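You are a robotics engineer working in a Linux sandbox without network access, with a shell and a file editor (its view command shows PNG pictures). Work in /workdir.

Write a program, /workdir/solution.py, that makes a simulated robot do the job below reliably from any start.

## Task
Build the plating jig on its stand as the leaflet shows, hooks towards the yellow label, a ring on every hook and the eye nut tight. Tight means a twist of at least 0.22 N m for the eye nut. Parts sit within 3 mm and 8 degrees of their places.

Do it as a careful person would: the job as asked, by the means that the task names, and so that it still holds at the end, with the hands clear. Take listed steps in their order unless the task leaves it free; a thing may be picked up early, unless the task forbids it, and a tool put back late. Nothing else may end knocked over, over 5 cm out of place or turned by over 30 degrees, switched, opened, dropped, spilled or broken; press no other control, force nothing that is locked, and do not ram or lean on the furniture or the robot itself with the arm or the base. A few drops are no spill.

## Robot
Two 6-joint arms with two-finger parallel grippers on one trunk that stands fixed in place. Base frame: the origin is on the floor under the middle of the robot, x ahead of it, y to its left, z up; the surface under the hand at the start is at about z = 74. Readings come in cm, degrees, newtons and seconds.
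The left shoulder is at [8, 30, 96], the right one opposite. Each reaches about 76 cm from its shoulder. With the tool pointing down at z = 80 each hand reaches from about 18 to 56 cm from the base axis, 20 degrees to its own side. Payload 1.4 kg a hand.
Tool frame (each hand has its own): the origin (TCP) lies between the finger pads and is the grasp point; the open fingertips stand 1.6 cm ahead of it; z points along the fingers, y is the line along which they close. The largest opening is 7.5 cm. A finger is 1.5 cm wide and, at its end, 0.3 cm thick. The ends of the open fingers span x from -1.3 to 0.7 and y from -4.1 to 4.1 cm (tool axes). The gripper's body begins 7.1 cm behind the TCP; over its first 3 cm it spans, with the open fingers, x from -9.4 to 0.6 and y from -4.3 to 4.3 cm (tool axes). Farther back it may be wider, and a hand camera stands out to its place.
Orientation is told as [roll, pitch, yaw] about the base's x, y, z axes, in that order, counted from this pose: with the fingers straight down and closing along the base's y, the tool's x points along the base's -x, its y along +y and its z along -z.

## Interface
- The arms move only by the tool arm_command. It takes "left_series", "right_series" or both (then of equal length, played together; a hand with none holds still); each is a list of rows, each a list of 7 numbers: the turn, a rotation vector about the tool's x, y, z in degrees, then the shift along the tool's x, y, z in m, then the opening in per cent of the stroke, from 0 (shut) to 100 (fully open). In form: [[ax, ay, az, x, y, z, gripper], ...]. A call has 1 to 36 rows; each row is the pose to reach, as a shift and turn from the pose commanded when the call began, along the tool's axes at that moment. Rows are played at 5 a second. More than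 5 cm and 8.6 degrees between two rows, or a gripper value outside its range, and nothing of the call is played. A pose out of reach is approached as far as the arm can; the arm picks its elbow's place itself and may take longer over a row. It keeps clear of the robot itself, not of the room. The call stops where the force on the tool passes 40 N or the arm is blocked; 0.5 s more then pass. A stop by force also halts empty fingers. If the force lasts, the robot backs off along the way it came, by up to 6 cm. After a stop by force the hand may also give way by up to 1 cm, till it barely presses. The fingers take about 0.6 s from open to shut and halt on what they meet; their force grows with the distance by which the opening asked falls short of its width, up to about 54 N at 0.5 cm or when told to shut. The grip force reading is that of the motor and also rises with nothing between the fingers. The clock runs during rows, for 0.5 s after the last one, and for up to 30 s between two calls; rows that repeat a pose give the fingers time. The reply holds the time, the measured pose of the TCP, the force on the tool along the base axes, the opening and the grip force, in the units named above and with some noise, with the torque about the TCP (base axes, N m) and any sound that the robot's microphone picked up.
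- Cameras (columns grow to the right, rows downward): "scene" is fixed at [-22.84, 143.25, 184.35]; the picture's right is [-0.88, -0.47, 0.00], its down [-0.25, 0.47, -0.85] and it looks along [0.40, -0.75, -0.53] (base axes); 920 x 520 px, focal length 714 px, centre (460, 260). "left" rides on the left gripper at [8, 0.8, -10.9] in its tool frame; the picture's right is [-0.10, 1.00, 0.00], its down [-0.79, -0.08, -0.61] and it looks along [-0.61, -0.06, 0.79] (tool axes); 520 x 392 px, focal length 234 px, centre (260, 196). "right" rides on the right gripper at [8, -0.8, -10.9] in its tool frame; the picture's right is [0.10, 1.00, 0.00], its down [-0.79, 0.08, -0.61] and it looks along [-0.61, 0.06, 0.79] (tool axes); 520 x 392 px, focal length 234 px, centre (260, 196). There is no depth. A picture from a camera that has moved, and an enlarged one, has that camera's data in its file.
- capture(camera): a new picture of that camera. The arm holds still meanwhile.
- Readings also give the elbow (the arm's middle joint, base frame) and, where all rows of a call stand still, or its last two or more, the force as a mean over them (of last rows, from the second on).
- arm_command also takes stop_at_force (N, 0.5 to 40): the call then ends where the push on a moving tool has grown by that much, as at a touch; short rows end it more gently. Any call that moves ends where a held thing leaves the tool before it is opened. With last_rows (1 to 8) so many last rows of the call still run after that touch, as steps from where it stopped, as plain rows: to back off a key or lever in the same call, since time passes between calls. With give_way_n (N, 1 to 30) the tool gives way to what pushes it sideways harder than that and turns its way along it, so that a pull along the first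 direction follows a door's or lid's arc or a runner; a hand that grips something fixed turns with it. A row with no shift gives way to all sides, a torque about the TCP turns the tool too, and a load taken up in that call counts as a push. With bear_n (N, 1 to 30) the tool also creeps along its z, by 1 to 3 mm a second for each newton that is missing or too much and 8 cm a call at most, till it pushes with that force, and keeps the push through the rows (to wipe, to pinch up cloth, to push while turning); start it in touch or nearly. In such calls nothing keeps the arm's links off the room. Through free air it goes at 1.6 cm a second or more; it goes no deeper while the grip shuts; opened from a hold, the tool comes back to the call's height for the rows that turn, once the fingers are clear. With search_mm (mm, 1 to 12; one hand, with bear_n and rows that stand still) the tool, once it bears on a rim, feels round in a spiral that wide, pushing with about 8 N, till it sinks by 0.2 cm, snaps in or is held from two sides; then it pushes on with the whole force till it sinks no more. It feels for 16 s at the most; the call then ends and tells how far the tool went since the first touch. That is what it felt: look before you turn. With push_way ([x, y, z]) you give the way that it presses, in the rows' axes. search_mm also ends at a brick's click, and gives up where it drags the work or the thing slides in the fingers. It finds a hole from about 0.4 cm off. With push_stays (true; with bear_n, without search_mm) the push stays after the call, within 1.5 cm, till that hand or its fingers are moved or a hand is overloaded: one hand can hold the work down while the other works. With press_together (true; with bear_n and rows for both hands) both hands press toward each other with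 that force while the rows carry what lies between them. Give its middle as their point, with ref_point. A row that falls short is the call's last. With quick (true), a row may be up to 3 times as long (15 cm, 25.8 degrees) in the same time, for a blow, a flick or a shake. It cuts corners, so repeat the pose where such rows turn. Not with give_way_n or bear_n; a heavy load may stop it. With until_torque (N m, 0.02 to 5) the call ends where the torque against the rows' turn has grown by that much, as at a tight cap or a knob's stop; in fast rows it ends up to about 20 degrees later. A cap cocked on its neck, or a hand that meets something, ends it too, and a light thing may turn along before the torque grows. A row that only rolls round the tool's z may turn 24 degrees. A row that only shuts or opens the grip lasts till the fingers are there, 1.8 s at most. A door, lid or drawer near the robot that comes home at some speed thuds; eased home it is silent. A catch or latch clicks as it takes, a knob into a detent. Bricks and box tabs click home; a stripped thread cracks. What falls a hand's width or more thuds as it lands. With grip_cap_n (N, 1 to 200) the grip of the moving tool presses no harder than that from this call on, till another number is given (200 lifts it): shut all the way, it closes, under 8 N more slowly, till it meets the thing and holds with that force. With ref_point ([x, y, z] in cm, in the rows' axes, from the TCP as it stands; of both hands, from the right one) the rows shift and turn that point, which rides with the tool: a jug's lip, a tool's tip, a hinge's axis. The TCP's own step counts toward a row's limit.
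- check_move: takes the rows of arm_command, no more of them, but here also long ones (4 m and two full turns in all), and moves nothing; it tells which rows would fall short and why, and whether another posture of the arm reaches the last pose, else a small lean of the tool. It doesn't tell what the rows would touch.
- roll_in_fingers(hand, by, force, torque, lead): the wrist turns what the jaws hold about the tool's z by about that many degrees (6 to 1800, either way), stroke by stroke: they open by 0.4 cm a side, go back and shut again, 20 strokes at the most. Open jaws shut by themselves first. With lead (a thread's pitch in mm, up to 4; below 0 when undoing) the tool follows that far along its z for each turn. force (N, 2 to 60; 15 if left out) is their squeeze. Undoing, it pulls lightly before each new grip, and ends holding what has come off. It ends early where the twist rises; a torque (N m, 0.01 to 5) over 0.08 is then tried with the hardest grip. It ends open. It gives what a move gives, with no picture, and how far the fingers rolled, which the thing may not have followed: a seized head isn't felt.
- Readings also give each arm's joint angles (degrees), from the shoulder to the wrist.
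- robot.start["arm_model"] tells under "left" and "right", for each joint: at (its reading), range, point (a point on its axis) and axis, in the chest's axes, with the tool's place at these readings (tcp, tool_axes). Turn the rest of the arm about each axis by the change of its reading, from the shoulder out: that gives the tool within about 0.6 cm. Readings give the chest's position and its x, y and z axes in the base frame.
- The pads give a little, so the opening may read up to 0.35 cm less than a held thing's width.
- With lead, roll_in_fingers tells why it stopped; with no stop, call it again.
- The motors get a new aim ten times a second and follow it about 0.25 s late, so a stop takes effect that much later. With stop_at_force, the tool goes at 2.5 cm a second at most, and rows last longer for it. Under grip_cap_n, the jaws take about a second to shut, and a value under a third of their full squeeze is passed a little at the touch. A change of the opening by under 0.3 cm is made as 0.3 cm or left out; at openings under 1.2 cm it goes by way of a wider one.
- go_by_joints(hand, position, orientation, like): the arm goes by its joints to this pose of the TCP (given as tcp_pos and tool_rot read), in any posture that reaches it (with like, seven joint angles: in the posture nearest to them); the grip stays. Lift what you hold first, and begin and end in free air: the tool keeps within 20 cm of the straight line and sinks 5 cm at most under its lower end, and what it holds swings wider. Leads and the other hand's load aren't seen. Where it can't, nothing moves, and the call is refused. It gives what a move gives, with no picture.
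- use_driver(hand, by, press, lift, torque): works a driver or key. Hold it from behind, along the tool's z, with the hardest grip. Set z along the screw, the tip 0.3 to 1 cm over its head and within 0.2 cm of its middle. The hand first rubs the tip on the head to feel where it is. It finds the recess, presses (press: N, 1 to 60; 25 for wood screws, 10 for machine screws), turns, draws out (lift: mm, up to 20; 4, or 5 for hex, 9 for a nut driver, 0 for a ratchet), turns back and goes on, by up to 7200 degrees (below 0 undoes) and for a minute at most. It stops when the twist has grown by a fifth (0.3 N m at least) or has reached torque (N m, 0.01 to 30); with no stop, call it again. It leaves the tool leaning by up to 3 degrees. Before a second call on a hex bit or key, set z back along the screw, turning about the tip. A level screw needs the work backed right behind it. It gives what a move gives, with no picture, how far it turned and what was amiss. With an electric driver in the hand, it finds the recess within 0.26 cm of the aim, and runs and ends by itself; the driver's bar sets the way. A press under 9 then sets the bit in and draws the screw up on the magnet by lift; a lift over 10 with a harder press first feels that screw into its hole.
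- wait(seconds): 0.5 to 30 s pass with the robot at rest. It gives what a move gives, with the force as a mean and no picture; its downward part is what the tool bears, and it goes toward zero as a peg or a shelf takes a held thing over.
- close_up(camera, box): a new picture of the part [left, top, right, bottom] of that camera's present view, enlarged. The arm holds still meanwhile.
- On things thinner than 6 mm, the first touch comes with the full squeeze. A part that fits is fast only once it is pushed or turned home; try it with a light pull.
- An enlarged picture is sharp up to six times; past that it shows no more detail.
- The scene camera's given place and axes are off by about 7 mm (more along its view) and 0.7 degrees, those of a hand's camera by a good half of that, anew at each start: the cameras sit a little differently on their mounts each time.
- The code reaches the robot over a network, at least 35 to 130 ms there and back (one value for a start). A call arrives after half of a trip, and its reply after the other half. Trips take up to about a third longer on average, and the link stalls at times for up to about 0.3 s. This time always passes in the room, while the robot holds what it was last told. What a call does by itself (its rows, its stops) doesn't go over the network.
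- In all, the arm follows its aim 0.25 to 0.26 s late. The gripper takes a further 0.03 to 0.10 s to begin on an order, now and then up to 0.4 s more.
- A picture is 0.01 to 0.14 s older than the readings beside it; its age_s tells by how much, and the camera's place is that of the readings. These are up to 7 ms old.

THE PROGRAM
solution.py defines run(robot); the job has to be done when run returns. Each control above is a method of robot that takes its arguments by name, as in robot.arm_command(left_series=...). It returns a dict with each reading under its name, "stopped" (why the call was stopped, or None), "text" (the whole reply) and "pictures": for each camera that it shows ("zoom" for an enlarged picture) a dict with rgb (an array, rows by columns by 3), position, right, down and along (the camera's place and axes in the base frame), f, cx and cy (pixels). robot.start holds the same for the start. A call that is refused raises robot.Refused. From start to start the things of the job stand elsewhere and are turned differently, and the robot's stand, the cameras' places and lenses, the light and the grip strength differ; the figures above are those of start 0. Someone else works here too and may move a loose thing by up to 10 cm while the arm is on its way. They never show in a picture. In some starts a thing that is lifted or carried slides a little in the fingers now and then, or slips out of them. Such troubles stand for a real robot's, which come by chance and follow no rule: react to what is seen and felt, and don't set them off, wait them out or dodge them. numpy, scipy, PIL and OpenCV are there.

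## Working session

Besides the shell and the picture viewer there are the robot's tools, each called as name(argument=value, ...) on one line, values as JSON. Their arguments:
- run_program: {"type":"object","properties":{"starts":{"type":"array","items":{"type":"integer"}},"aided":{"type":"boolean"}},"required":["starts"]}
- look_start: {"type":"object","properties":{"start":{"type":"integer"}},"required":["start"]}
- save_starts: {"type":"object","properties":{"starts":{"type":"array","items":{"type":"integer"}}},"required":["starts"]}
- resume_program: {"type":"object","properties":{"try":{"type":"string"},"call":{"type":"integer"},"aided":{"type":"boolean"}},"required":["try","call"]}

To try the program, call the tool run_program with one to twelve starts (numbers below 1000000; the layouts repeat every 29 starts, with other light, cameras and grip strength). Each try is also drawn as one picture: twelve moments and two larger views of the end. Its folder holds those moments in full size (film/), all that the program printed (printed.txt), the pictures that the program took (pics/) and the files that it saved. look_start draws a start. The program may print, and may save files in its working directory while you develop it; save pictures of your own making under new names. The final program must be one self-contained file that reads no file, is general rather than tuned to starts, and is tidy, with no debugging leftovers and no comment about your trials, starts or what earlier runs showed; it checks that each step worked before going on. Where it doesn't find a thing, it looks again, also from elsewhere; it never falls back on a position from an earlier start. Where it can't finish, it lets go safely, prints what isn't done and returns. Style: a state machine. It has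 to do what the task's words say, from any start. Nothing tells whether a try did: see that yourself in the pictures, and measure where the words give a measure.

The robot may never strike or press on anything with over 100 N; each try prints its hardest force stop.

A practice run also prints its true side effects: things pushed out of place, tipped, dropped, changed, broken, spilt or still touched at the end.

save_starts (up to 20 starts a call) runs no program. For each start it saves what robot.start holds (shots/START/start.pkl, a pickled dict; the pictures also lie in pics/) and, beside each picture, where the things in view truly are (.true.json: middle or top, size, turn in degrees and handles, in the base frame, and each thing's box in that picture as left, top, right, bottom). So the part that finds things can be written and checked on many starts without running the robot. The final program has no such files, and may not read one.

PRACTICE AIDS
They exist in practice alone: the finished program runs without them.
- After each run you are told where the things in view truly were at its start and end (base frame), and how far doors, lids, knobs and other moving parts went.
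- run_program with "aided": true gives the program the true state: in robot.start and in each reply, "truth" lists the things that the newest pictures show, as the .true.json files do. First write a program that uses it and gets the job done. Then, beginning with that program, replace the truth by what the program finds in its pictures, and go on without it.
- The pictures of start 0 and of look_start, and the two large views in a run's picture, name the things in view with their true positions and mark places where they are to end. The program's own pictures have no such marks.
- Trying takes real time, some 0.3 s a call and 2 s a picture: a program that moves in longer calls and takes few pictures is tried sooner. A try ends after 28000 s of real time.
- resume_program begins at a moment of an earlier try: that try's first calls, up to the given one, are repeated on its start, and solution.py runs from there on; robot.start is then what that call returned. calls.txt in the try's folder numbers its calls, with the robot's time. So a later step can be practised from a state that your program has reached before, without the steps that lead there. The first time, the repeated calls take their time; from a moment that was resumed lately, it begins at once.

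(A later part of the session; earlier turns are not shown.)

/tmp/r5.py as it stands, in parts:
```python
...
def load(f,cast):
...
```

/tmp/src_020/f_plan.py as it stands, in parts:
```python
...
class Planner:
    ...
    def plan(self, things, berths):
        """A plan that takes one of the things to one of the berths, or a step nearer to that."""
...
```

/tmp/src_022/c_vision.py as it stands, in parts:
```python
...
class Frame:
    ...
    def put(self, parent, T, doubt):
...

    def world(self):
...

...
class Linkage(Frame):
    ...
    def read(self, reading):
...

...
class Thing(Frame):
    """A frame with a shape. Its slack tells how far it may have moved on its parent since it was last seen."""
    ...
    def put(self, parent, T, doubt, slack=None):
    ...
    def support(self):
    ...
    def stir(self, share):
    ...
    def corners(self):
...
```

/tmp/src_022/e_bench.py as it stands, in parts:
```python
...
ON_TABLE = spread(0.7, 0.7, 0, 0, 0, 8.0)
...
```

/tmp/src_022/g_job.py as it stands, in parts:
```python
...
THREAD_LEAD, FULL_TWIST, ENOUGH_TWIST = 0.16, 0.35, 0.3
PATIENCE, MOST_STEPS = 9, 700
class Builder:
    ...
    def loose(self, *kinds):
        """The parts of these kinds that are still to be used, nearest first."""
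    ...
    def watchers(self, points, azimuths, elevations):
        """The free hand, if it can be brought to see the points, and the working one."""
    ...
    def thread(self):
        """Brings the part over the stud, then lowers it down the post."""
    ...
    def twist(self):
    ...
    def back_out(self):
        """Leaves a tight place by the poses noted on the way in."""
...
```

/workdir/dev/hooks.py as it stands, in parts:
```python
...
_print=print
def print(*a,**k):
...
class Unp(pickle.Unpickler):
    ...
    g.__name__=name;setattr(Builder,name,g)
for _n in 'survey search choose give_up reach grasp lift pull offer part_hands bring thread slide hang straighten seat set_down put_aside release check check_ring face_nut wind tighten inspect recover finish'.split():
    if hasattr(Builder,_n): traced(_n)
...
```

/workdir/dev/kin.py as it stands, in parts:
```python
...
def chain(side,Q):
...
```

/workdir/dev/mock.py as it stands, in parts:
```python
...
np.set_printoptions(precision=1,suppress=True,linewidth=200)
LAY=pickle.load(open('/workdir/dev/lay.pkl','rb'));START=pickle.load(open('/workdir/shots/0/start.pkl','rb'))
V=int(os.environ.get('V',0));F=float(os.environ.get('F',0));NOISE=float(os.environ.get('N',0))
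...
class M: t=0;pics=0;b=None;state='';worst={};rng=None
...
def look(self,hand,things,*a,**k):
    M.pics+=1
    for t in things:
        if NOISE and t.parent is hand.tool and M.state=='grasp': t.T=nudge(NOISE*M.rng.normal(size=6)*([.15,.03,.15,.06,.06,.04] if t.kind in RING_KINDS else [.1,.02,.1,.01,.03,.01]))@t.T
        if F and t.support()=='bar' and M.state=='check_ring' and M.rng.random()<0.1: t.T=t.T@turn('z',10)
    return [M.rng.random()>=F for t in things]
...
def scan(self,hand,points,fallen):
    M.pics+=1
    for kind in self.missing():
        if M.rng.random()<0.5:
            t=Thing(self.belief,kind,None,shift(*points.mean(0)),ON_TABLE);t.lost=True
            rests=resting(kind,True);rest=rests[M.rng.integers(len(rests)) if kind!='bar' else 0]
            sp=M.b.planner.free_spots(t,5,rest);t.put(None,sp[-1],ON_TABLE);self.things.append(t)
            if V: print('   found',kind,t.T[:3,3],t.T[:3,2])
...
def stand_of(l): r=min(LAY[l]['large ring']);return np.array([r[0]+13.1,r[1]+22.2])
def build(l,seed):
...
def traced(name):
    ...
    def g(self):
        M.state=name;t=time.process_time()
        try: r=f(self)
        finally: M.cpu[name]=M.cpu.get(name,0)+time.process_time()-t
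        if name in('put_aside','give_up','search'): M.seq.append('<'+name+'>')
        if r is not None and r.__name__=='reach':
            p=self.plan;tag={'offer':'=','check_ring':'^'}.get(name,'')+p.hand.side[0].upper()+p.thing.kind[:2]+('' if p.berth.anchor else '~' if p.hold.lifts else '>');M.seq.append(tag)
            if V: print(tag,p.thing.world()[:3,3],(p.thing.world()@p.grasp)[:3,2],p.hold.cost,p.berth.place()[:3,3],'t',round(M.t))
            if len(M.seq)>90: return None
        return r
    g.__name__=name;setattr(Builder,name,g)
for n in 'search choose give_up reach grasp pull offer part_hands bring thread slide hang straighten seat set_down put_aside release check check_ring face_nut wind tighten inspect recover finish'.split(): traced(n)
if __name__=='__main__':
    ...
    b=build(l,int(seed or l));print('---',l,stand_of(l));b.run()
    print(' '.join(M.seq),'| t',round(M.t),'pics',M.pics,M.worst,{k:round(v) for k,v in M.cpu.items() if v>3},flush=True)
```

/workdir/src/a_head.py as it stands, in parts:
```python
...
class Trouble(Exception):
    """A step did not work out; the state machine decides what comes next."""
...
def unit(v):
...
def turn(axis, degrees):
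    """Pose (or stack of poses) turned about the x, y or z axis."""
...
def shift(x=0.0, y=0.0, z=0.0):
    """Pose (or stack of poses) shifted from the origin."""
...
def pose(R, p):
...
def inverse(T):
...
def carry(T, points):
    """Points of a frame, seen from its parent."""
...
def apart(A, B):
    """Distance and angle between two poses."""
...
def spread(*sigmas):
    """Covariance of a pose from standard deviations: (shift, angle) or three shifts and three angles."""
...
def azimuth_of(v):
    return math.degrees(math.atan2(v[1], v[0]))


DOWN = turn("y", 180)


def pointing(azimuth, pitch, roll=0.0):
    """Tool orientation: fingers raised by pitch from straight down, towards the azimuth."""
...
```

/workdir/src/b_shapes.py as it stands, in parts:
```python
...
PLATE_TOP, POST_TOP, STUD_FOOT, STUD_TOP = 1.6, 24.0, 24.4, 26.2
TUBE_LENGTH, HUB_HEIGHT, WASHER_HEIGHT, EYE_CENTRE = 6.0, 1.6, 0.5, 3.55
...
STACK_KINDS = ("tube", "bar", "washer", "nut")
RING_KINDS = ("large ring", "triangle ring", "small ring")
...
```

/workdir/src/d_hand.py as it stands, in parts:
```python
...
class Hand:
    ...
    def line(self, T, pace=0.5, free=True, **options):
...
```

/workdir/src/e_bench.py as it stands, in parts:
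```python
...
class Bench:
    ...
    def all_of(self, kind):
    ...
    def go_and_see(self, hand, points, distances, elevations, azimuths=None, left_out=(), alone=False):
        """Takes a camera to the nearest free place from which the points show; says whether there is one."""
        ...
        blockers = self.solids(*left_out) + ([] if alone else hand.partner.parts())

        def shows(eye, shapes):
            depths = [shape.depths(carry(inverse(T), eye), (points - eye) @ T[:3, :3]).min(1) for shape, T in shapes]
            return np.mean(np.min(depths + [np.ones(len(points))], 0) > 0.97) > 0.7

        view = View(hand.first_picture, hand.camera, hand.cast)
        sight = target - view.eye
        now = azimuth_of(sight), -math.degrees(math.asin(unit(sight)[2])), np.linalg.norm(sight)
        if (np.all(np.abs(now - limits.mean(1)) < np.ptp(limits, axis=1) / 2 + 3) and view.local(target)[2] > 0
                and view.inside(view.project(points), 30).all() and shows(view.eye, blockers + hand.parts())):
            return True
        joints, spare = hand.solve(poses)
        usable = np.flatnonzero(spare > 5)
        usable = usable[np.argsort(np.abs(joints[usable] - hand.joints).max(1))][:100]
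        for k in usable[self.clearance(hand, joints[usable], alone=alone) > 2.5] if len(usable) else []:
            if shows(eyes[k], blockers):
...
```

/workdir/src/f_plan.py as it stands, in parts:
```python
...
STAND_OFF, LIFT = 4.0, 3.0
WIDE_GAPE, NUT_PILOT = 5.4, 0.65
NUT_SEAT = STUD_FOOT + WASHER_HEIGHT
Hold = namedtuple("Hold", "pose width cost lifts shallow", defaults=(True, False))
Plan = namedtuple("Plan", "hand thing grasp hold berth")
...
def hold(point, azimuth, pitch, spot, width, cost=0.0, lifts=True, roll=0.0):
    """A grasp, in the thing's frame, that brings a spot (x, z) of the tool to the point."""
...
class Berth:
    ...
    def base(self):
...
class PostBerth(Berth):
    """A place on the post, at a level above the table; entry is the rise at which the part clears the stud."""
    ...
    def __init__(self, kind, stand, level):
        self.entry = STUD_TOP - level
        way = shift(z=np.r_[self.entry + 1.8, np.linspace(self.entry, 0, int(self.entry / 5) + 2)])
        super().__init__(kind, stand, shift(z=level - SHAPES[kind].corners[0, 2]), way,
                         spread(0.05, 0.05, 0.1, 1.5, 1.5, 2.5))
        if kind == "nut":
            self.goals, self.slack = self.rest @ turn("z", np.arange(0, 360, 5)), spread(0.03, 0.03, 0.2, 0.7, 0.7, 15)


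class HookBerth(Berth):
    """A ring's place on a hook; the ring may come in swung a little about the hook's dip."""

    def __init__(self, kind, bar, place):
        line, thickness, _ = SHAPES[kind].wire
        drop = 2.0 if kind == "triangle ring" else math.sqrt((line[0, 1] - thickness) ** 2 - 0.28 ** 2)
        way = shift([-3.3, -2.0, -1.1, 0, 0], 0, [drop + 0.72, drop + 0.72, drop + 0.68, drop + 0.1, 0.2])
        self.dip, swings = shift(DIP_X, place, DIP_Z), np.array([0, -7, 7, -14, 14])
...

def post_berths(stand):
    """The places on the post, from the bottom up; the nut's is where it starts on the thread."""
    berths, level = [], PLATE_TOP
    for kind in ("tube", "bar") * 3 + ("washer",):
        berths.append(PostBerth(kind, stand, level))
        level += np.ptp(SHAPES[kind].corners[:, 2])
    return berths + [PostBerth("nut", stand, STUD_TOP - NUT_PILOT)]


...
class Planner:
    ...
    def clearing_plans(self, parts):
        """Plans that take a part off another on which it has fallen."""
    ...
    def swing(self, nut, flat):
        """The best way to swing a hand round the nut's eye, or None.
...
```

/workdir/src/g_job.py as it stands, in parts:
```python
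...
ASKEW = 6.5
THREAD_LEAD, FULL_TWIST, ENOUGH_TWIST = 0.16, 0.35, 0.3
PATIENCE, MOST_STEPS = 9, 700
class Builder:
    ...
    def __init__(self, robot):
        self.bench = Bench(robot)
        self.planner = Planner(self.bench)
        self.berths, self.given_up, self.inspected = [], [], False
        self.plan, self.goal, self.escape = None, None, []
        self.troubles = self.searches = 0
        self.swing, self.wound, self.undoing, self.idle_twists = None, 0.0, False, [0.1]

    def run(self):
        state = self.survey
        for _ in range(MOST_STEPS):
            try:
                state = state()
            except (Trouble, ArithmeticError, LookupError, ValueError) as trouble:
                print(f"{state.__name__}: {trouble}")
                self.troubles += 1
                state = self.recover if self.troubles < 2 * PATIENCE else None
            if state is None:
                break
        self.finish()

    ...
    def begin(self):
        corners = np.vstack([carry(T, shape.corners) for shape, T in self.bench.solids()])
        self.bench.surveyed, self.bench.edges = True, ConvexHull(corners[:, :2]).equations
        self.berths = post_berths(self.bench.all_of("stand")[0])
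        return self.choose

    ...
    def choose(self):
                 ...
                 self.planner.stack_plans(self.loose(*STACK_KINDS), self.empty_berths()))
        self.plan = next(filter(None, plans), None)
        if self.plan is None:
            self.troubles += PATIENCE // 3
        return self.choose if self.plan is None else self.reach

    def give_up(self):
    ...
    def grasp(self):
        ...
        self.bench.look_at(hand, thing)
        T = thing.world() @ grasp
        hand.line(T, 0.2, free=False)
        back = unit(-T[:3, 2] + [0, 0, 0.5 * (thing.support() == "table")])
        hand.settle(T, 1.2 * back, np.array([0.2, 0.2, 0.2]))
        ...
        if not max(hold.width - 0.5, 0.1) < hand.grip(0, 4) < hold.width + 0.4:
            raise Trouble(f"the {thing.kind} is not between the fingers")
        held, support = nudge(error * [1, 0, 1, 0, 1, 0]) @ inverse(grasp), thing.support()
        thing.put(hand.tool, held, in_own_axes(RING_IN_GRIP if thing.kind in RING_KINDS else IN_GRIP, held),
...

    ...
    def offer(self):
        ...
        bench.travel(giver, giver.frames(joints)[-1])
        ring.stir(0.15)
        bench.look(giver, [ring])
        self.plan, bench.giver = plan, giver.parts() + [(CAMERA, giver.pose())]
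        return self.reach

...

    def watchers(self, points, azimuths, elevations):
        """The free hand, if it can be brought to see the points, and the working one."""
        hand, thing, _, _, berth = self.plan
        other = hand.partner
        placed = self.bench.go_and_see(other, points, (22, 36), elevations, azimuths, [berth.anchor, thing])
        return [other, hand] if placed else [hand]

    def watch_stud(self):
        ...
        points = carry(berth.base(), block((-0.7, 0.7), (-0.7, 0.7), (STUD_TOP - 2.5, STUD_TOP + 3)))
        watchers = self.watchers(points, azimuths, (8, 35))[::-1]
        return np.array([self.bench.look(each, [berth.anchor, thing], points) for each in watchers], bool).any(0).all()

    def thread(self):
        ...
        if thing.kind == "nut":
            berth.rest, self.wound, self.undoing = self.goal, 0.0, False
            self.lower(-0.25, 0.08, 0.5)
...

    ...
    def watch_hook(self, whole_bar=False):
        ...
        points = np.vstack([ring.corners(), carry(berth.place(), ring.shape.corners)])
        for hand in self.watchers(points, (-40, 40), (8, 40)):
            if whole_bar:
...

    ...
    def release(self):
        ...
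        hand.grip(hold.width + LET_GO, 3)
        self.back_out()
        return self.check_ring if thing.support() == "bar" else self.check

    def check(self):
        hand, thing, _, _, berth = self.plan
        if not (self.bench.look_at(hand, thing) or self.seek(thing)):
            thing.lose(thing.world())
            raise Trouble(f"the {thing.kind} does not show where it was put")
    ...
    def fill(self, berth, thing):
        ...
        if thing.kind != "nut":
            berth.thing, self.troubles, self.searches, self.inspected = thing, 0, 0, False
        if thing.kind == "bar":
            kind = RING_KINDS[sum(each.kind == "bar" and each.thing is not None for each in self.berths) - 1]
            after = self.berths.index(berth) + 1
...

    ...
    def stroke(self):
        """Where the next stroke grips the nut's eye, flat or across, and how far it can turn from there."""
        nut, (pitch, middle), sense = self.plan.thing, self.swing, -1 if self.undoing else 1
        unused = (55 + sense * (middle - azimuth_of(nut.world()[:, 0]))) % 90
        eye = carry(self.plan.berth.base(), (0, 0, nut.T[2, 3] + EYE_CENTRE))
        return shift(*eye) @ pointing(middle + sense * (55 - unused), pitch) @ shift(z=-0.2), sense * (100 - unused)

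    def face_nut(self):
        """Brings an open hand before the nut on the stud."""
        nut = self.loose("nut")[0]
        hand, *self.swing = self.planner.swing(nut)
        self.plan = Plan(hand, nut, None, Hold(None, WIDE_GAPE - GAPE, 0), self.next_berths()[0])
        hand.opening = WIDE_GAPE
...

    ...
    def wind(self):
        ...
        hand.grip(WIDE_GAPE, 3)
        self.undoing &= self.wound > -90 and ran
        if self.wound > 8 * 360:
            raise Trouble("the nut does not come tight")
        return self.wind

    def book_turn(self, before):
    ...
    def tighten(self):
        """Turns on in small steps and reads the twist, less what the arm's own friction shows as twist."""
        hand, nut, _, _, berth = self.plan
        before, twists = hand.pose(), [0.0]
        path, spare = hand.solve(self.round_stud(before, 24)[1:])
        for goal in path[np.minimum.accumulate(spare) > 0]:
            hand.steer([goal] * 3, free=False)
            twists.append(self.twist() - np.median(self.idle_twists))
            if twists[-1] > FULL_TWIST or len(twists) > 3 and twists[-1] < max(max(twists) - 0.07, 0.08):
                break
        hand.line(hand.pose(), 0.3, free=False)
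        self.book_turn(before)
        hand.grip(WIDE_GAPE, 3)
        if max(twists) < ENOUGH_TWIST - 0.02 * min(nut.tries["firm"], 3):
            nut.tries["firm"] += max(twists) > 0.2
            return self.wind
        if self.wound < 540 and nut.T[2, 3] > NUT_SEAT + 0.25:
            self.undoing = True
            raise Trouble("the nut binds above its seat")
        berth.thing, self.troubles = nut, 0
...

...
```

```bash
cd /workdir; cat > /tmp/e2.py <<'E'
import sys;sys.path.insert(0,'/workdir/dev');from ed import sub
g='g_job'
sub(g,'THREAD_LEAD, FULL_TWIST, ENOUGH_TWIST = 0.16, 0.35, 0.3','THREAD_LEAD, FIRM_TWIST, ENOUGH_TWIST, FULL_TWIST = 0.16, 0.15, 0.3, 0.35')
sub(g,'''        self.swing, self.wound, self.undoing, self.idle_twists = None, 0.0, False, [0.1]
''','''        self.swing, self.wound, self.undoing, self.firm, self.idle_twists = None, 0.0, False, False, [0.1]
''')
sub(g,'''                self.troubles += 1
                state = self.recover if''','''                self.troubles += 1
                self.planner.failures += [] if self.plan is None else [(self.plan.hand, self.plan.hand.goal)]
                state = self.recover if''')
sub(g,'''        self.plan = next(filter(None, plans), None)
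        if self.plan is None:
            self.troubles += PATIENCE // 3
        return self.choose if self.plan is None else self.reach
''','''        clearing = self.planner.clearing_plans(self.loose(*STACK_KINDS, *RING_KINDS))
        self.plan = next(filter(None, itertools.chain(clearing, plans)), None)
        return self.rethink if self.plan is None else self.reach

    def rethink(self):
        """No plan was found; postures that have failed get another chance."""
        self.troubles += 1 if self.planner.failures else PATIENCE // 3
        self.planner.failures = []
        return self.choose
''')
sub(g,'''        T = thing.world() @ grasp
        hand.line(T, 0.2, free=False)
''','''        T = shift(z=-0.12 * min(thing.tries["missed"], 2) * (thing.support() == "table")) @ thing.world() @ grasp
        hand.line(T, 0.2, free=False)
''')
sub(g,'''            raise Trouble(f"the {thing.kind} is not between the fingers")
        held,''','''            thing.tries["missed"] += hand.width < hold.width
            raise Trouble(f"the {thing.kind} is not between the fingers")
        thing.tries["missed"] = 0
        held,''')
sub(g,'''        ring.stir(0.15)
        bench.look(giver, [ring])
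        self.plan, bench.giver''','''        held, (azimuth, elevation) = ring.T, bearing(ring.world()[:3, 0] * np.sign(ring.world()[1, 0] * giver.sign))
        if bench.go_and_see(plan.hand, ring.corners(), (20, 34), elevation + np.array([-35, 35]),
                            azimuth + np.array([-40, 40]), [ring]):
            ring.stir(0.5)
            bench.look(plan.hand, [ring])
        bench.look(giver, [ring])
        if apart(held, ring.T)[0] > 0.6:
            return self.offer
        self.plan, bench.giver''')
sub('a_head','''    return math.degrees(math.atan2(v[1], v[0]))
''','''    return math.degrees(math.atan2(v[1], v[0]))


def bearing(sight):
    """Azimuth of a line of sight, and how steeply it looks down."""
    return azimuth_of(sight), -math.degrees(math.asin(unit(sight)[2]))
''')
sub('e_bench','now = azimuth_of(sight), -math.degrees(math.asin(unit(sight)[2])), np.linalg.norm(sight)','now = *bearing(sight), np.linalg.norm(sight)')
sub(g,'''    def watchers(self, points, azimuths, elevations):
        """The free hand, if it can be brought to see the points, and the working one."""
        hand, thing, _, _, berth = self.plan
        other = hand.partner
        placed = self.bench.go_and_see(other, points, (22, 36), elevations, azimuths, [berth.anchor, thing])
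        return [other, hand] if placed else [hand]
''','''    def watchers(self, points, azimuths, elevations, leeway):
        """The free hand, if it can be brought to see the points, if need be with some leeway, and the working one."""
        hand, thing, _, _, berth = self.plan
        other, left_out = hand.partner, [berth.anchor, thing]
        placed = any(self.bench.go_and_see(other, points, (22, 36 + wider / 3), elevations + wider * np.array([-0.3, 0.6]),
                                           azimuths + wider * np.array([-1, 1]), left_out) for wider in (0, leeway))
        return [other, hand] if placed else [hand]
''')
sub(g,'self.watchers(points, azimuths, (8, 35))','self.watchers(points, azimuths, (8, 35), 25)')
sub(g,'self.watchers(points, (-40, 40), (8, 40))','self.watchers(points, (-40, 40), (8, 40), 12)')
sub(g,'''            berth.rest, self.wound, self.undoing = self.goal, 0.0, False''','''            berth.rest, self.wound, self.undoing, self.firm = self.goal, 0.0, False, False''')
sub(g,'''            berth.thing, self.troubles, self.searches, self.inspected = thing, 0, 0, False
''','''            berth.thing, self.troubles, self.searches, self.inspected = thing, 0, 0, False
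            self.planner.failures = []
''')
sub(g,'''        nut, (pitch, middle), sense = self.plan.thing, self.swing, -1 if self.undoing else 1
        unused = (55 + sense * (middle - azimuth_of(nut.world()[:, 0]))) % 90
        eye = carry(self.plan.berth.base(), (0, 0, nut.T[2, 3] + EYE_CENTRE))
        return shift(*eye) @ pointing(middle + sense * (55 - unused), pitch) @ shift(z=-0.2), sense * (100 - unused)
''','''        nut, (_, pitch, middle, half, _), sense = self.plan.thing, self.swing, -1 if self.undoing else 1
        unused = (half + 5 + sense * (middle - azimuth_of(nut.world()[:, 0]))) % 90
        eye = carry(self.plan.berth.base(), (0, 0, nut.T[2, 3] + EYE_CENTRE))
        T = shift(*eye) @ pointing(middle + sense * (half + 5 - unused), pitch) @ shift(z=-0.2)
        return T, sense * max(2 * half - unused, 6)
''')
sub(g,'''        nut = self.loose("nut")[0]
        hand, *self.swing = self.planner.swing(nut)
        self.plan''','''        self.back_out()
        nut = self.loose("nut")[0]
        self.swing = self.firm and self.planner.swing(nut, True) or self.planner.swing(nut, False)
        if self.swing is None:
            return self.rethink
        hand = self.swing.hand
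        self.plan''')
sub(g,'''        self.undoing &= self.wound > -90 and ran
        if self.wound > 8 * 360:
            raise Trouble("the nut does not come tight")
        return self.wind
''','''        self.undoing, self.firm = self.undoing and self.wound > -90 and ran, False
        return self.next_stroke()

    def next_stroke(self, afresh=False):
        if self.wound > 8 * 360 or self.plan.thing.tries["firm"] > 10:
            raise Trouble("the nut does not come tight")
        return self.face_nut if afresh or self.swing.flat else self.wind
''')
sub(g,'''        """Turns on in small steps and reads the twist, less what the arm's own friction shows as twist."""
        hand, nut, _, _, berth = self.plan
        before, twists = hand.pose(), [0.0]
''','''        """Turns on in small steps and reads the twist, less what the arm's own friction shows as twist.

        The eye would twist out of a grip across it, so a nut that has come firm is gripped flat for the rest.
        """
        hand, nut, _, _, berth = self.plan
        before, twists = hand.pose(), [0.0]
        regrip = hand.width > 1.5 and self.planner.swing(nut, True) is not None
''')
sub(g,'''            if twists[-1] > FULL_TWIST or len(twists) > 3 and twists[-1] < max(max(twists) - 0.07, 0.08):
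                break
''','''            slack = len(twists) > 3 and twists[-1] < max(max(twists) - 0.07, 0.08)
            if slack or twists[-1] > (FIRM_TWIST if regrip else FULL_TWIST):
                break
''')
sub(g,'''        if max(twists) < ENOUGH_TWIST - 0.02 * min(nut.tries["firm"], 3):
            nut.tries["firm"] += max(twists) > 0.2
            return self.wind
        if self.wound < 540 and nut.T[2, 3] > NUT_SEAT + 0.25:
            self.undoing = True
''','''        self.firm = max(twists) > FIRM_TWIST
        if regrip or max(twists) < ENOUGH_TWIST - 0.01 * min(nut.tries["firm"], 5):
            nut.tries["firm"] += self.firm
            return self.next_stroke(afresh=regrip and self.firm)
        if self.wound < 540 and nut.T[2, 3] > NUT_SEAT + 0.25:
            self.undoing, self.firm = True, False
''')
sub('/workdir/dev/hooks.py',"'survey search choose give_up","'survey search choose rethink give_up")
sub('/workdir/dev/mock.py',"'search choose give_up reach grasp pull","'search choose rethink give_up reach grasp lift pull")
sub('/workdir/dev/mock.py',"if name in('put_aside','give_up','search')","if name in('put_aside','give_up','search','rethink','face_nut')")
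sub('/workdir/dev/mock.py',"rest=rests[M.rng.integers(len(rests)) if kind!='bar' else 0]","rest=rests[M.rng.integers(len(rests))]")
sub('/workdir/dev/mock.py',"M.state=='grasp': t.T","M.state=='lift': t.T")
E
python /tmp/e2.py
cat > /tmp/sw.py <<'E'
import sys;sys.argv=['x'];__name__='m'
exec(open('/workdir/dev/mock.py').read())
for l in (0,1,2,3,4,5,7,10,16,20,24,28):
    b=build(l,l);st=b.bench.all_of('stand')[0];be=b.bench
    be.things=[t for t in be.things if t.kind in('stand','leaflet','rack','nut')]
    be.things.append(Thing(be.belief,'bar',st,shift(z=22.8),ON_TABLE))
    nut=be.all_of('nut')[0];nut.put(st,shift(z=NUT_SEAT),ON_TABLE)
    w=b.planner.swing(nut,False);out=''
    for a in range(0,180,10):
        nut.T=shift(z=NUT_SEAT)@turn('z',a);s=b.planner.swing(nut,True);out+=' --- ' if s is None else f' {s.hand.side[0]}{s.pitch} '
    print(l,stand_of(l),w and (w.hand.side,w.pitch,round(w.middle)),out)
E
python /tmp/sw.py
```

```text
0 [59.5  8.5] ('left', np.int64(60), -22)  ---  ---  ---  ---  ---  l65  l60  l65  l60  l60  l65  l70  r85  r80  r80  r85  ---  --- 
1 [54.5 18.5] ('left', np.int64(60), -13)  ---  ---  ---  ---  ---  l55  l60  l55  l55  l55  l55  l55  l60  l60  r85  r85  ---  --- 
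2 [49.5 18.5] ('left', np.int64(55), -15)  ---  ---  ---  ---  l55  l55  l55  l55  l55  l55  l55  l55  l55  l55  r80  r65  r65  --- 
3 [54.5  8.5] ('left', np.int64(60), -24)  ---  ---  ---  ---  l60  l60  l60  l55  l55  l55  l60  l65  r80  r75  r70  r60  r60  --- 
4 [54.5  8.5] ('left', np.int64(60), -24)  ---  ---  ---  ---  l60  l60  l60  l55  l55  l55  l60  l65  r80  r75  r70  r60  r60  --- 
5 [49.5 23.5] ('left', np.int64(55), -9)  ---  ---  ---  ---  ---  l55  l55  l55  l55  l55  l55  l55  l55  l55  l55  r85  ---  --- 
7 [54.5 13.5] ('left', np.int64(55), -19)  ---  ---  ---  ---  l60  l60  l60  l55  l55  l55  l55  l55  l60  r85  r80  r65  ---  --- 
10 [54.5 13.5] ('left', np.int64(55), -19)  ---  ---  ---  ---  l60  l60  l60  l55  l55  l55  l55  l55  l60  r85  r80  r65  ---  --- 
16 [59.5  3.5] ('left', np.int64(65), -26)  ---  ---  ---  ---  ---  l65  l60  l70  l65  l70  l75  l75  r80  r75  r75  r65  ---  --- 
20 [59.5 13.5] ('left', np.int64(60), -17)  ---  ---  ---  ---  ---  l65  l60  l65  l60  l55  l60  l65  l70  r85  r85  r85  ---  --- 
24 [59.5  8.5] ('left', np.int64(60), -22)  ---  ---  ---  ---  ---  l65  l60  l65  l60  l60  l65  l70  r85  r80  r80  r85  ---  --- 
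28 [49.5 43.5] ('left', np.int64(55), 17)  ---  ---  ---  ---  ---  ---  ---  ---  l55  l55  l55  l55  l55  l55  l55  l55  l55  --- 
```

```bash
cd /workdir; sed -n 1150,1240p runs/022_start137/log.txt | cut -c1-150 | grep -v "stand NO"
```

```text
[1351s c674]   grip (5.4, 3) 5.37 0.0
[1351s c674] == wind cpu 140
[1355s c675]   mv l 17 at [ 54.33  17.79 102.43] miss [0.06 0.01 0.01] 0.2 F [-4.5, 3.8, -3.4] w 5.37 0.1
[1355s c676]   p258 l f429 nut ok q0.86 n147 s2 [-0.2  -0.13 -0.04  0.04 -0.12 -0.41]
[1357s c677]   grip (0, 3) 3.39 49.4
[1364s c678] STOPPED stopped in row 18 (left hand): the torque grew by the amount asked; the commanded pose is now the measured one
[1364s c678]   mv l 29 at [ 54.27  17.74 102.46] miss [ 0.02 -0.35  0.13] 36.2 F [1.1, 0.2, 0.0] w 3.39 50.1
[1364s c678] == tighten cpu 141
[1365s c679]   mv l 3 at [ 54.32  17.96 102.42] miss [ 0.05  0.21 -0.04] 2.3 F [-5.0, -1.3, 0.0] w 3.39 50.2
[1367s c680]   mv l 3 at [ 54.33  17.98 102.43] miss [ 0.07  0.22 -0.02] 2.6 F [-5.0, -1.3, -0.3] w 3.39 50.2
[1368s c681]   mv l 3 at [ 54.34  17.98 102.42] miss [ 0.09  0.21 -0.03] 2.5 F [-4.4, -1.2, 0.6] w 3.39 50.2
[1370s c682]   mv l 3 at [ 54.29  18.01 102.42] miss [ 0.04  0.23 -0.03] 2.9 F [-4.2, -0.8, -0.5] w 3.36 48.6
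[1371s c683]   mv l 3 at [ 54.32  18.02 102.41] miss [ 0.07  0.23 -0.04] 2.6 F [-5.2, -0.8, -0.7] w 3.33 48.2
[1372s c684]   mv l 3 at [ 54.37  17.98 102.43] miss [ 0.13  0.19 -0.02] 1.9 F [-4.1, -0.5, -0.6] w 3.3 46.7
[1374s c686]   mv l 1 at [ 54.36  17.97 102.46] miss [-0.   -0.01  0.04] 0.1 F [-0.2, 0.1, 1.0] w 3.3 47.1
[1375s c687]   grip (5.4, 3) 5.4 0.0
[1375s c687] == wind cpu 141
[1376s c688]   mv l 1 at [ 54.36  18.02 102.42] miss [0.08 0.04 0.05] 0.2 F [0.3, 0.0, -0.9] w 5.4 0.1
[1376s c689]   p259 l f432 nut ok q0.87 n146 s5 [-0.09  0.28  0.08 -0.36 -0.1   9.78]
[1378s c690]   mv l 5 at [ 54.31  18.01 102.39] miss [ 0.05 -0.04 -0.03] 0.2 F [4.6, 0.6, 0.1] w 5.4 0.2
[1380s c691]   grip (0, 3) 3.39 49.8
[1383s c692] STOPPED stopped in row 11 (left hand): the held thing left the tool; the commanded pose is now the measured one
[1383s c692]   mv l 11 at [ 54.68  17.44 102.26] miss [ 0.33 -0.65 -0.15] 0.8 F [1.4, -0.1, 0.4] w 0.69 49.7
[1383s c692] == tighten cpu 141
[1384s c693]   mv l 3 at [ 54.68  17.49 102.21] miss [ 0.03  0.05 -0.04] 0.5 F [-4.9, -2.2, -0.3] w 0.69 50.1
[1386s c694]   mv l 3 at [ 54.66  17.51 102.22] miss [ 0.03  0.08 -0.03] 0.7 F [-4.9, -2.0, -1.0] w 0.69 50.4
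[1387s c695]   mv l 3 at [ 54.64  17.49 102.22] miss [ 0.03  0.08 -0.04] 0.4 F [-5.5, -2.4, -0.1] w 0.69 50.2
[1389s c697]   mv l 1 at [ 54.63  17.49 102.25] miss [-0.01 -0.    0.04] 0.0 F [2.4, 0.0, 2.5] w 0.69 49.9
[1390s c698]   grip (5.4, 3) 5.37 0.0
[1390s c698] == wind cpu 141
[1394s c699]   mv l 17 at [ 54.29  17.71 102.26] miss [ 0.05 -0.11 -0.13] 0.3 F [-3.9, 2.7, -1.4] w 5.37 0.0
[1394s c700]   p260 l f416 nut ok q0.90 n139 s6 [ -0.08  -0.09  -0.02   2.18  -0.72 -91.19]
[1396s c701]   grip (0, 3) 3.39 50.0
[1404s c702] STOPPED stopped in row 16 (left hand): the torque grew by the amount asked; the commanded pose is now the measured one
[1404s c702]   mv l 26 at [ 54.2   17.78 102.4 ] miss [-0.   -0.33  0.07] 33.1 F [1.8, 0.6, 0.8] w 3.39 49.5
[1404s c702] == tighten cpu 141
[1405s c703]   mv l 3 at [ 54.25  17.98 102.35] miss [ 0.05  0.19 -0.04] 2.1 F [-4.0, -0.8, 1.1] w 3.36 49.0
[1406s c704]   mv l 3 at [ 54.26  17.99 102.34] miss [ 0.07  0.2  -0.05] 2.1 F [-4.0, -0.1, 0.1] w 3.36 48.7
[1408s c705]   mv l 3 at [ 54.3   18.   102.35] miss [ 0.12  0.19 -0.05] 2.1 F [-4.3, -0.9, 0.3] w 3.36 48.5
[1409s c706]   mv l 3 at [ 54.35  17.98 102.37] miss [ 0.17  0.15 -0.02] 1.5 F [-3.1, -0.7, -0.7] w 3.33 46.4
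[1411s c708]   mv l 1 at [ 54.34  17.96 102.41] miss [-0.01 -0.02  0.04] 0.1 F [0.6, 0.1, 0.2] w 3.33 46.3
[1412s c709]   grip (5.4, 3) 5.43 0.1
[1412s c709] == wind cpu 141
[1414s c710]   mv l 2 at [ 54.29  17.96 102.37] miss [ 0.02 -0.03  0.03] 0.1 F [-4.3, -0.6, -2.2] w 5.43 0.0
[1414s c711]   p261 l f430 nut ok q0.93 n142 s3 [-0.05  0.15  0.05 -1.42  0.15 10.94]
[1416s c712]   mv l 6 at [ 54.37  18.08 102.43] miss [0.12 0.07 0.05] 0.4 F [4.8, 0.1, 2.1] w 5.43 0.1
[1417s c713]   grip (0, 3) 3.39 49.4
[1421s c714] STOPPED stopped in row 13 (left hand): the held thing left the tool; the commanded pose is now the measured one
[1421s c714]   mv l 12 at [ 54.5   17.8  102.22] miss [ 0.17 -0.26 -0.15] 0.5 F [1.5, -0.5, -0.1] w 0.69 49.9
[1421s c714] == tighten cpu 141
[1423s c715]   mv l 3 at [ 54.52  17.84 102.19] miss [ 0.02  0.04 -0.03] 0.4 F [-5.0, -2.2, -0.5] w 0.69 49.7
[1424s c716]   mv l 3 at [ 54.52  17.82 102.18] miss [ 0.03  0.02 -0.04] 0.7 F [-5.2, -1.6, 0.3] w 0.69 50.2
[1425s c717]   mv l 3 at [ 54.51  17.82 102.19] miss [ 0.02  0.03 -0.03] 0.4 F [-5.0, -2.1, -0.7] w 0.69 50.0
[1427s c719]   mv l 1 at [ 54.52  17.82 102.25] miss [0.01 0.   0.06] 0.1 F [2.3, 0.7, 1.3] w 0.69 50.2
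[1429s c720]   grip (5.4, 3) 5.43 0.1
[1429s c720] == wind cpu 141
[1433s c721]   mv l 17 at [ 54.3   17.82 102.3 ] miss [ 0.06 -0.   -0.06] 0.2 F [-3.1, 3.0, -1.9] w 5.43 0.1
[1433s c722]   p262 l f412 nut ok q0.91 n140 s6 [-0.1  -0.1   0.02 -1.17 -0.17 88.15]
[1434s c723]   grip (0, 3) 3.39 50.2
[1442s c724] STOPPED stopped in row 17 (left hand): the torque grew by the amount asked; the commanded pose is now the measured one
[1442s c724]   mv l 26 at [ 54.26  17.82 102.37] miss [ 0.07 -0.31  0.03] 30.3 F [1.1, 0.9, 0.4] w 3.39 49.9
[1442s c724] == tighten cpu 141
[1444s c725]   mv l 3 at [ 54.29  17.99 102.35] miss [ 0.03  0.16 -0.02] 1.8 F [-4.9, -1.6, 0.9] w 3.39 50.1
[1445s c726]   mv l 3 at [ 54.32  17.98 102.34] miss [ 0.06  0.15 -0.03] 2.2 F [-4.9, -0.8, 0.2] w 3.39 49.4
[1446s c727]   mv l 3 at [ 54.29  18.01 102.34] miss [ 0.04  0.17 -0.03] 2.1 F [-3.8, -0.9, -0.3] w 3.36 49.6
[1448s c729]   mv l 1 at [ 54.27  18.   102.37] miss [-0.01 -0.02  0.03] 0.1 F [0.2, 0.0, 0.0] w 3.36 49.2
[1450s c730]   grip (5.4, 3) 5.37 0.0
[1450s c730] == wind cpu 141
[1451s c731]   mv l 2 at [ 54.38  18.13 102.25] miss [ 0.12  0.14 -0.07] 0.2 F [-5.3, -1.3, -2.3] w 5.37 0.0
[1451s c732]   p263 l f431 nut ok q0.92 n146 s2 [-0.03  0.15  0.06 -0.99  0.13  6.41]
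[1453s c733]   mv l 5 at [ 54.37  18.06 102.32] miss [ 0.11  0.05 -0.06] 0.2 F [4.7, 0.4, 0.9] w 5.37 0.2
[1454s c734]   grip (0, 3) 3.36 50.2
[1455s c735] STOPPED stopped in row 4 (left hand): the torque grew by the amount asked; the commanded pose is now the measured one
[1455s c735]   mv l 11 at [ 54.29  17.74 102.25] miss [-0.04 -0.31 -0.12] 25.6 F [1.6, 1.9, 3.9] w 3.39 50.0
[1455s c735] == tighten cpu 142
[1457s c736]   mv l 3 at [ 54.34  17.95 102.24] miss [ 0.06  0.2  -0.01] 3.0 F [-3.6, -1.5, 0.4] w 3.36 49.9
[1458s c737]   mv l 3 at [ 54.38  17.95 102.22] miss [ 0.11  0.18 -0.02] 3.5 F [-4.8, -1.3, -0.1] w 3.36 50.0
[1460s c738]   mv l 3 at [ 54.44  17.88 102.22] miss [ 0.17  0.1  -0.03] 3.1 F [-3.3, -1.5, -0.3] w 3.33 49.9
[1461s c740]   mv l 1 at [ 54.44  17.88 102.22] miss [-0.   -0.    0.01] 0.0 F [0.5, 0.1, -0.7] w 3.33 50.6
[1463s c741]   grip (5.4, 3) 5.43 0.0
[1465s c742]   mv l 7 at [ 51.85  20.06 104.24] miss [ 0.08 -0.05  0.04] 0.4 F [3.5, -0.7, 1.9] w 5.43 0.0
[1465s c742] == choose cpu 142
[1465s c742] == inspect cpu 142
[1470s c744]   mv r 16 at [37.95 -5.34 92.69] miss [-0.04  0.14  0.13] 1.4 F [-3.0, -3.2, -0.7] w 1.74 0.0
[1470s c745]   p264 r f1145 bar ok q0.87 n181 s1 [ 0.15  0.21 -0.28 -0.2   0.11  0.73]
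```

```bash
cd /workdir; for r in runs/02[012]_*; do l=$(grep -n "\] nut \[" $r/log.txt | tail -1 | cut -d']' -f2- ); b=$(grep -c "jig is built" $r/log.txt); [ $b = 1 ] && echo $r $l; done; cat > /tmp/nt.py <<'E'
import sys,glob,os,re;sys.argv=['x'];__name__='m'
src=''.join(open(f).read() for f in sorted(glob.glob('/workdir/src/*.py')))+open('/workdir/dev/hooks.py').read()
exec(compile(src,'s','exec'))
for r in sorted(glob.glob('/workdir/runs/02[012]_*')):
    if 'jig is built' not in open(r+'/log.txt').read(): continue
    f=sorted(glob.glob(r+'/ck*.pkl'))[-1]
    try: b,_,_=Unp(open(f,'rb')).load()
    except Exception as e: _print(r,e);continue
    n=b.bench.all_of('nut')[0];a=azimuth_of(n.T[:,0])
    _print(r[-12:],'wound %.0f'%b.wound,'final az %.0f'%(a%180),'first az %.0f'%((a+b.wound)%180),'z %.2f'%n.T[2,3],b.swing)
E
python /tmp/nt.py
```

```text
runs/022_start131 nut [ 48.39 23.09 98.74 0.47 0.2 -34.41]
runs/022_start132 nut [59.33 3.65 98.87 0.35 -0.14 25.53]
runs/022_start133 nut [ 49.56 13.28 98.72 0.37 -0.14 -62.96]
runs/022_start134 nut [ 55.01 8.18 98.78 0.27 0.37 -160.87]
runs/022_start135 nut [50.25 18.21 98.68 0.1 -0.9 6.61]
runs/022_start137 nut [ 54.36 17.96 98.73 -1.88 0.63 140.43]
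runs/022_start139 nut [ 54. 8.6 98.64 1.14 0.63 -166.76]
022_start131 wound 1109 final az 146 first az 174 z 24.68 [np.int64(55), np.float64(-19.122376812499198)]
022_start132 wound 1120 final az 26 first az 66 z 24.86 [np.int64(65), np.float64(-26.301670859442172)]
022_start133 wound 1118 final az 117 first az 155 z 24.71 [np.int64(55), np.float64(-20.83159761925075)]
022_start134 wound 1134 final az 20 first az 74 z 24.80 [np.int64(60), np.float64(-23.91478766975498)]
022_start135 wound 1126 final az 7 first az 53 z 24.72 [np.int64(55), np.float64(-14.854891391931313)]
022_start137 wound 1320 final az 141 first az 21 z 24.72 [np.int64(60), np.float64(-14.022634040249013)]
022_start139 wound 1131 final az 13 first az 64 z 24.62 [np.int64(60), np.float64(-23.962020624947783)]
```

```bash
cd /workdir; cat > /tmp/e3.py <<'E'
import sys;sys.path.insert(0,'/workdir/dev');from ed import sub
sub('f_plan','''                         spread(0.05, 0.05, 0.1, 1.5, 1.5, 2.5))
        if kind == "nut":
            self.goals, self.slack = self.rest @ turn("z", np.arange(0, 360, 5)), spread(0.03, 0.03, 0.2, 0.7, 0.7, 15)
''','''                         spread(0.05, 0.05, 0.1, 1.5, 1.5, 2.5))


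class NutBerth(PostBerth):
    """Where the nut starts on the thread: best so that it comes tight with its eye edge-on to the shoulder."""

    def __init__(self, stand, shoulder):
        super().__init__("nut", stand, STUD_TOP - NUT_PILOT)
        yaws, facing = np.arange(0, 360, 5), azimuth_of(-carry(inverse(stand.world()), shoulder))
        self.goals, self.slack = self.rest @ turn("z", yaws), spread(0.03, 0.03, 0.2, 0.7, 0.7, 15)
        self.costs = 6 * np.cos(np.radians(yaws - THREAD_TRAVEL + 20 - facing)) ** 2
''')
sub('f_plan','''def post_berths(stand):
    """The places on the post, from the bottom up; the nut's is where it starts on the thread."""''','''def post_berths(stand, shoulder):
    """The places on the post, from the bottom up."""''')
sub('f_plan','return berths + [PostBerth("nut", stand, STUD_TOP - NUT_PILOT)]','return berths + [NutBerth(stand, shoulder)]')
sub('f_plan','''WIDE_GAPE, NUT_PILOT = 5.4, 0.65
''','''WIDE_GAPE, NUT_PILOT = 5.4, 0.65
THREAD_LEAD, THREAD_TRAVEL = 0.16, 1120
''')
sub('g_job','THREAD_LEAD, FIRM_TWIST, ENOUGH_TWIST, FULL_TWIST = 0.16, 0.15, 0.3, 0.35','FIRM_TWIST, ENOUGH_TWIST, FULL_TWIST = 0.15, 0.3, 0.35')
sub('g_job','''        self.berths = post_berths(self.bench.all_of("stand")[0])
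''','''        stand = self.bench.all_of("stand")[0]
        nearer = min(self.bench.hands, key=lambda hand: apart(hand.origin, stand.world())[0])
        self.berths = post_berths(stand, nearer.origin[:3, 3])
''')
sub('/workdir/dev/mock.py',"    print(' '.join(M.seq),","    n=b.bench.all_of('nut')[0];print('nut az-middle',round((azimuth_of(n.T[:,0])+b.wound-1120-b.swing.middle)%180) if b.swing else None,end=' ')\n    print(' '.join(M.seq),")
E
python /tmp/e3.py; (N=1 timeout 560 python dev/mock.py 0 24 16 28 > /tmp/m_a.txt 2>&1 &  N=1 timeout 560 python dev/mock.py 2 5 14 22 > /tmp/m_b.txt 2>&1; wait); cat /tmp/m_a.txt /tmp/m_b.txt
```

```text
--- 0 [59.5  8.5]
bring: there is no free way
bring: there is no free way
reach: there is no free way
reach: there is no free way
reach: there is no free way
reach: there is no free way
reach: there is no free way
The jig is built.
nut az-middle 67 Ltu Lba> Lba~ Lba~ Lba Lla Lla Rla Rla Ltu Lba Rtr Rtr Rtr Rtr Rtr Rtr Rtr Rtr Rtr =Ltr Ltu Lba~ Lba Rsm Rsm Rsm Lsm Lwa Rnu~ Lnu <face_nut> | t 1116 pics 243 {'seat': (np.float64(-0.2), 'tr')} {'choose': 44, 'reach': 232, 'bring': 85}
--- 2 [49.5 18.5]
bring: there is no free way
bring: there is no free way
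bring: there is no free way
bring: there is no free way
bring: there is no free way
The jig is built.
nut az-middle 154 Ltu Lba Rla Lla Rla Lla Ltu Lba~ Lba Rtr Rtr =Ltr Rtr Ltr Ltu Lba~ Lba~ Lba Rsm Rsm Lsm Lsm Lwa Lnu <face_nut> <face_nut> <face_nut> <face_nut> | t 1198 pics 248 {'seat': (np.float64(-0.11), 'tr'), 'release': (np.float64(-0.78), 'sm')} {'choose': 53, 'reach': 30, 'bring': 153}
--- 5 [49.5 23.5]
bring: there is no free way
bring: there is no free way
Not done: 1 x bar, 1 x washer, 1 x nut
nut az-middle None Ltu Ltu~ Lba~ Lba Rla Lla Lla Lla Ltu Lba Rtr Rtr =Ltr Rtr Ltr Ltu <rethink> <rethink> <rethink> <give_up> | t 656 pics 149 {'seat': (np.float64(-2.05), 'la'), 'release': (np.float64(-2.41), 'la')} {'choose': 24, 'reach': 10, 'bring': 76}
```

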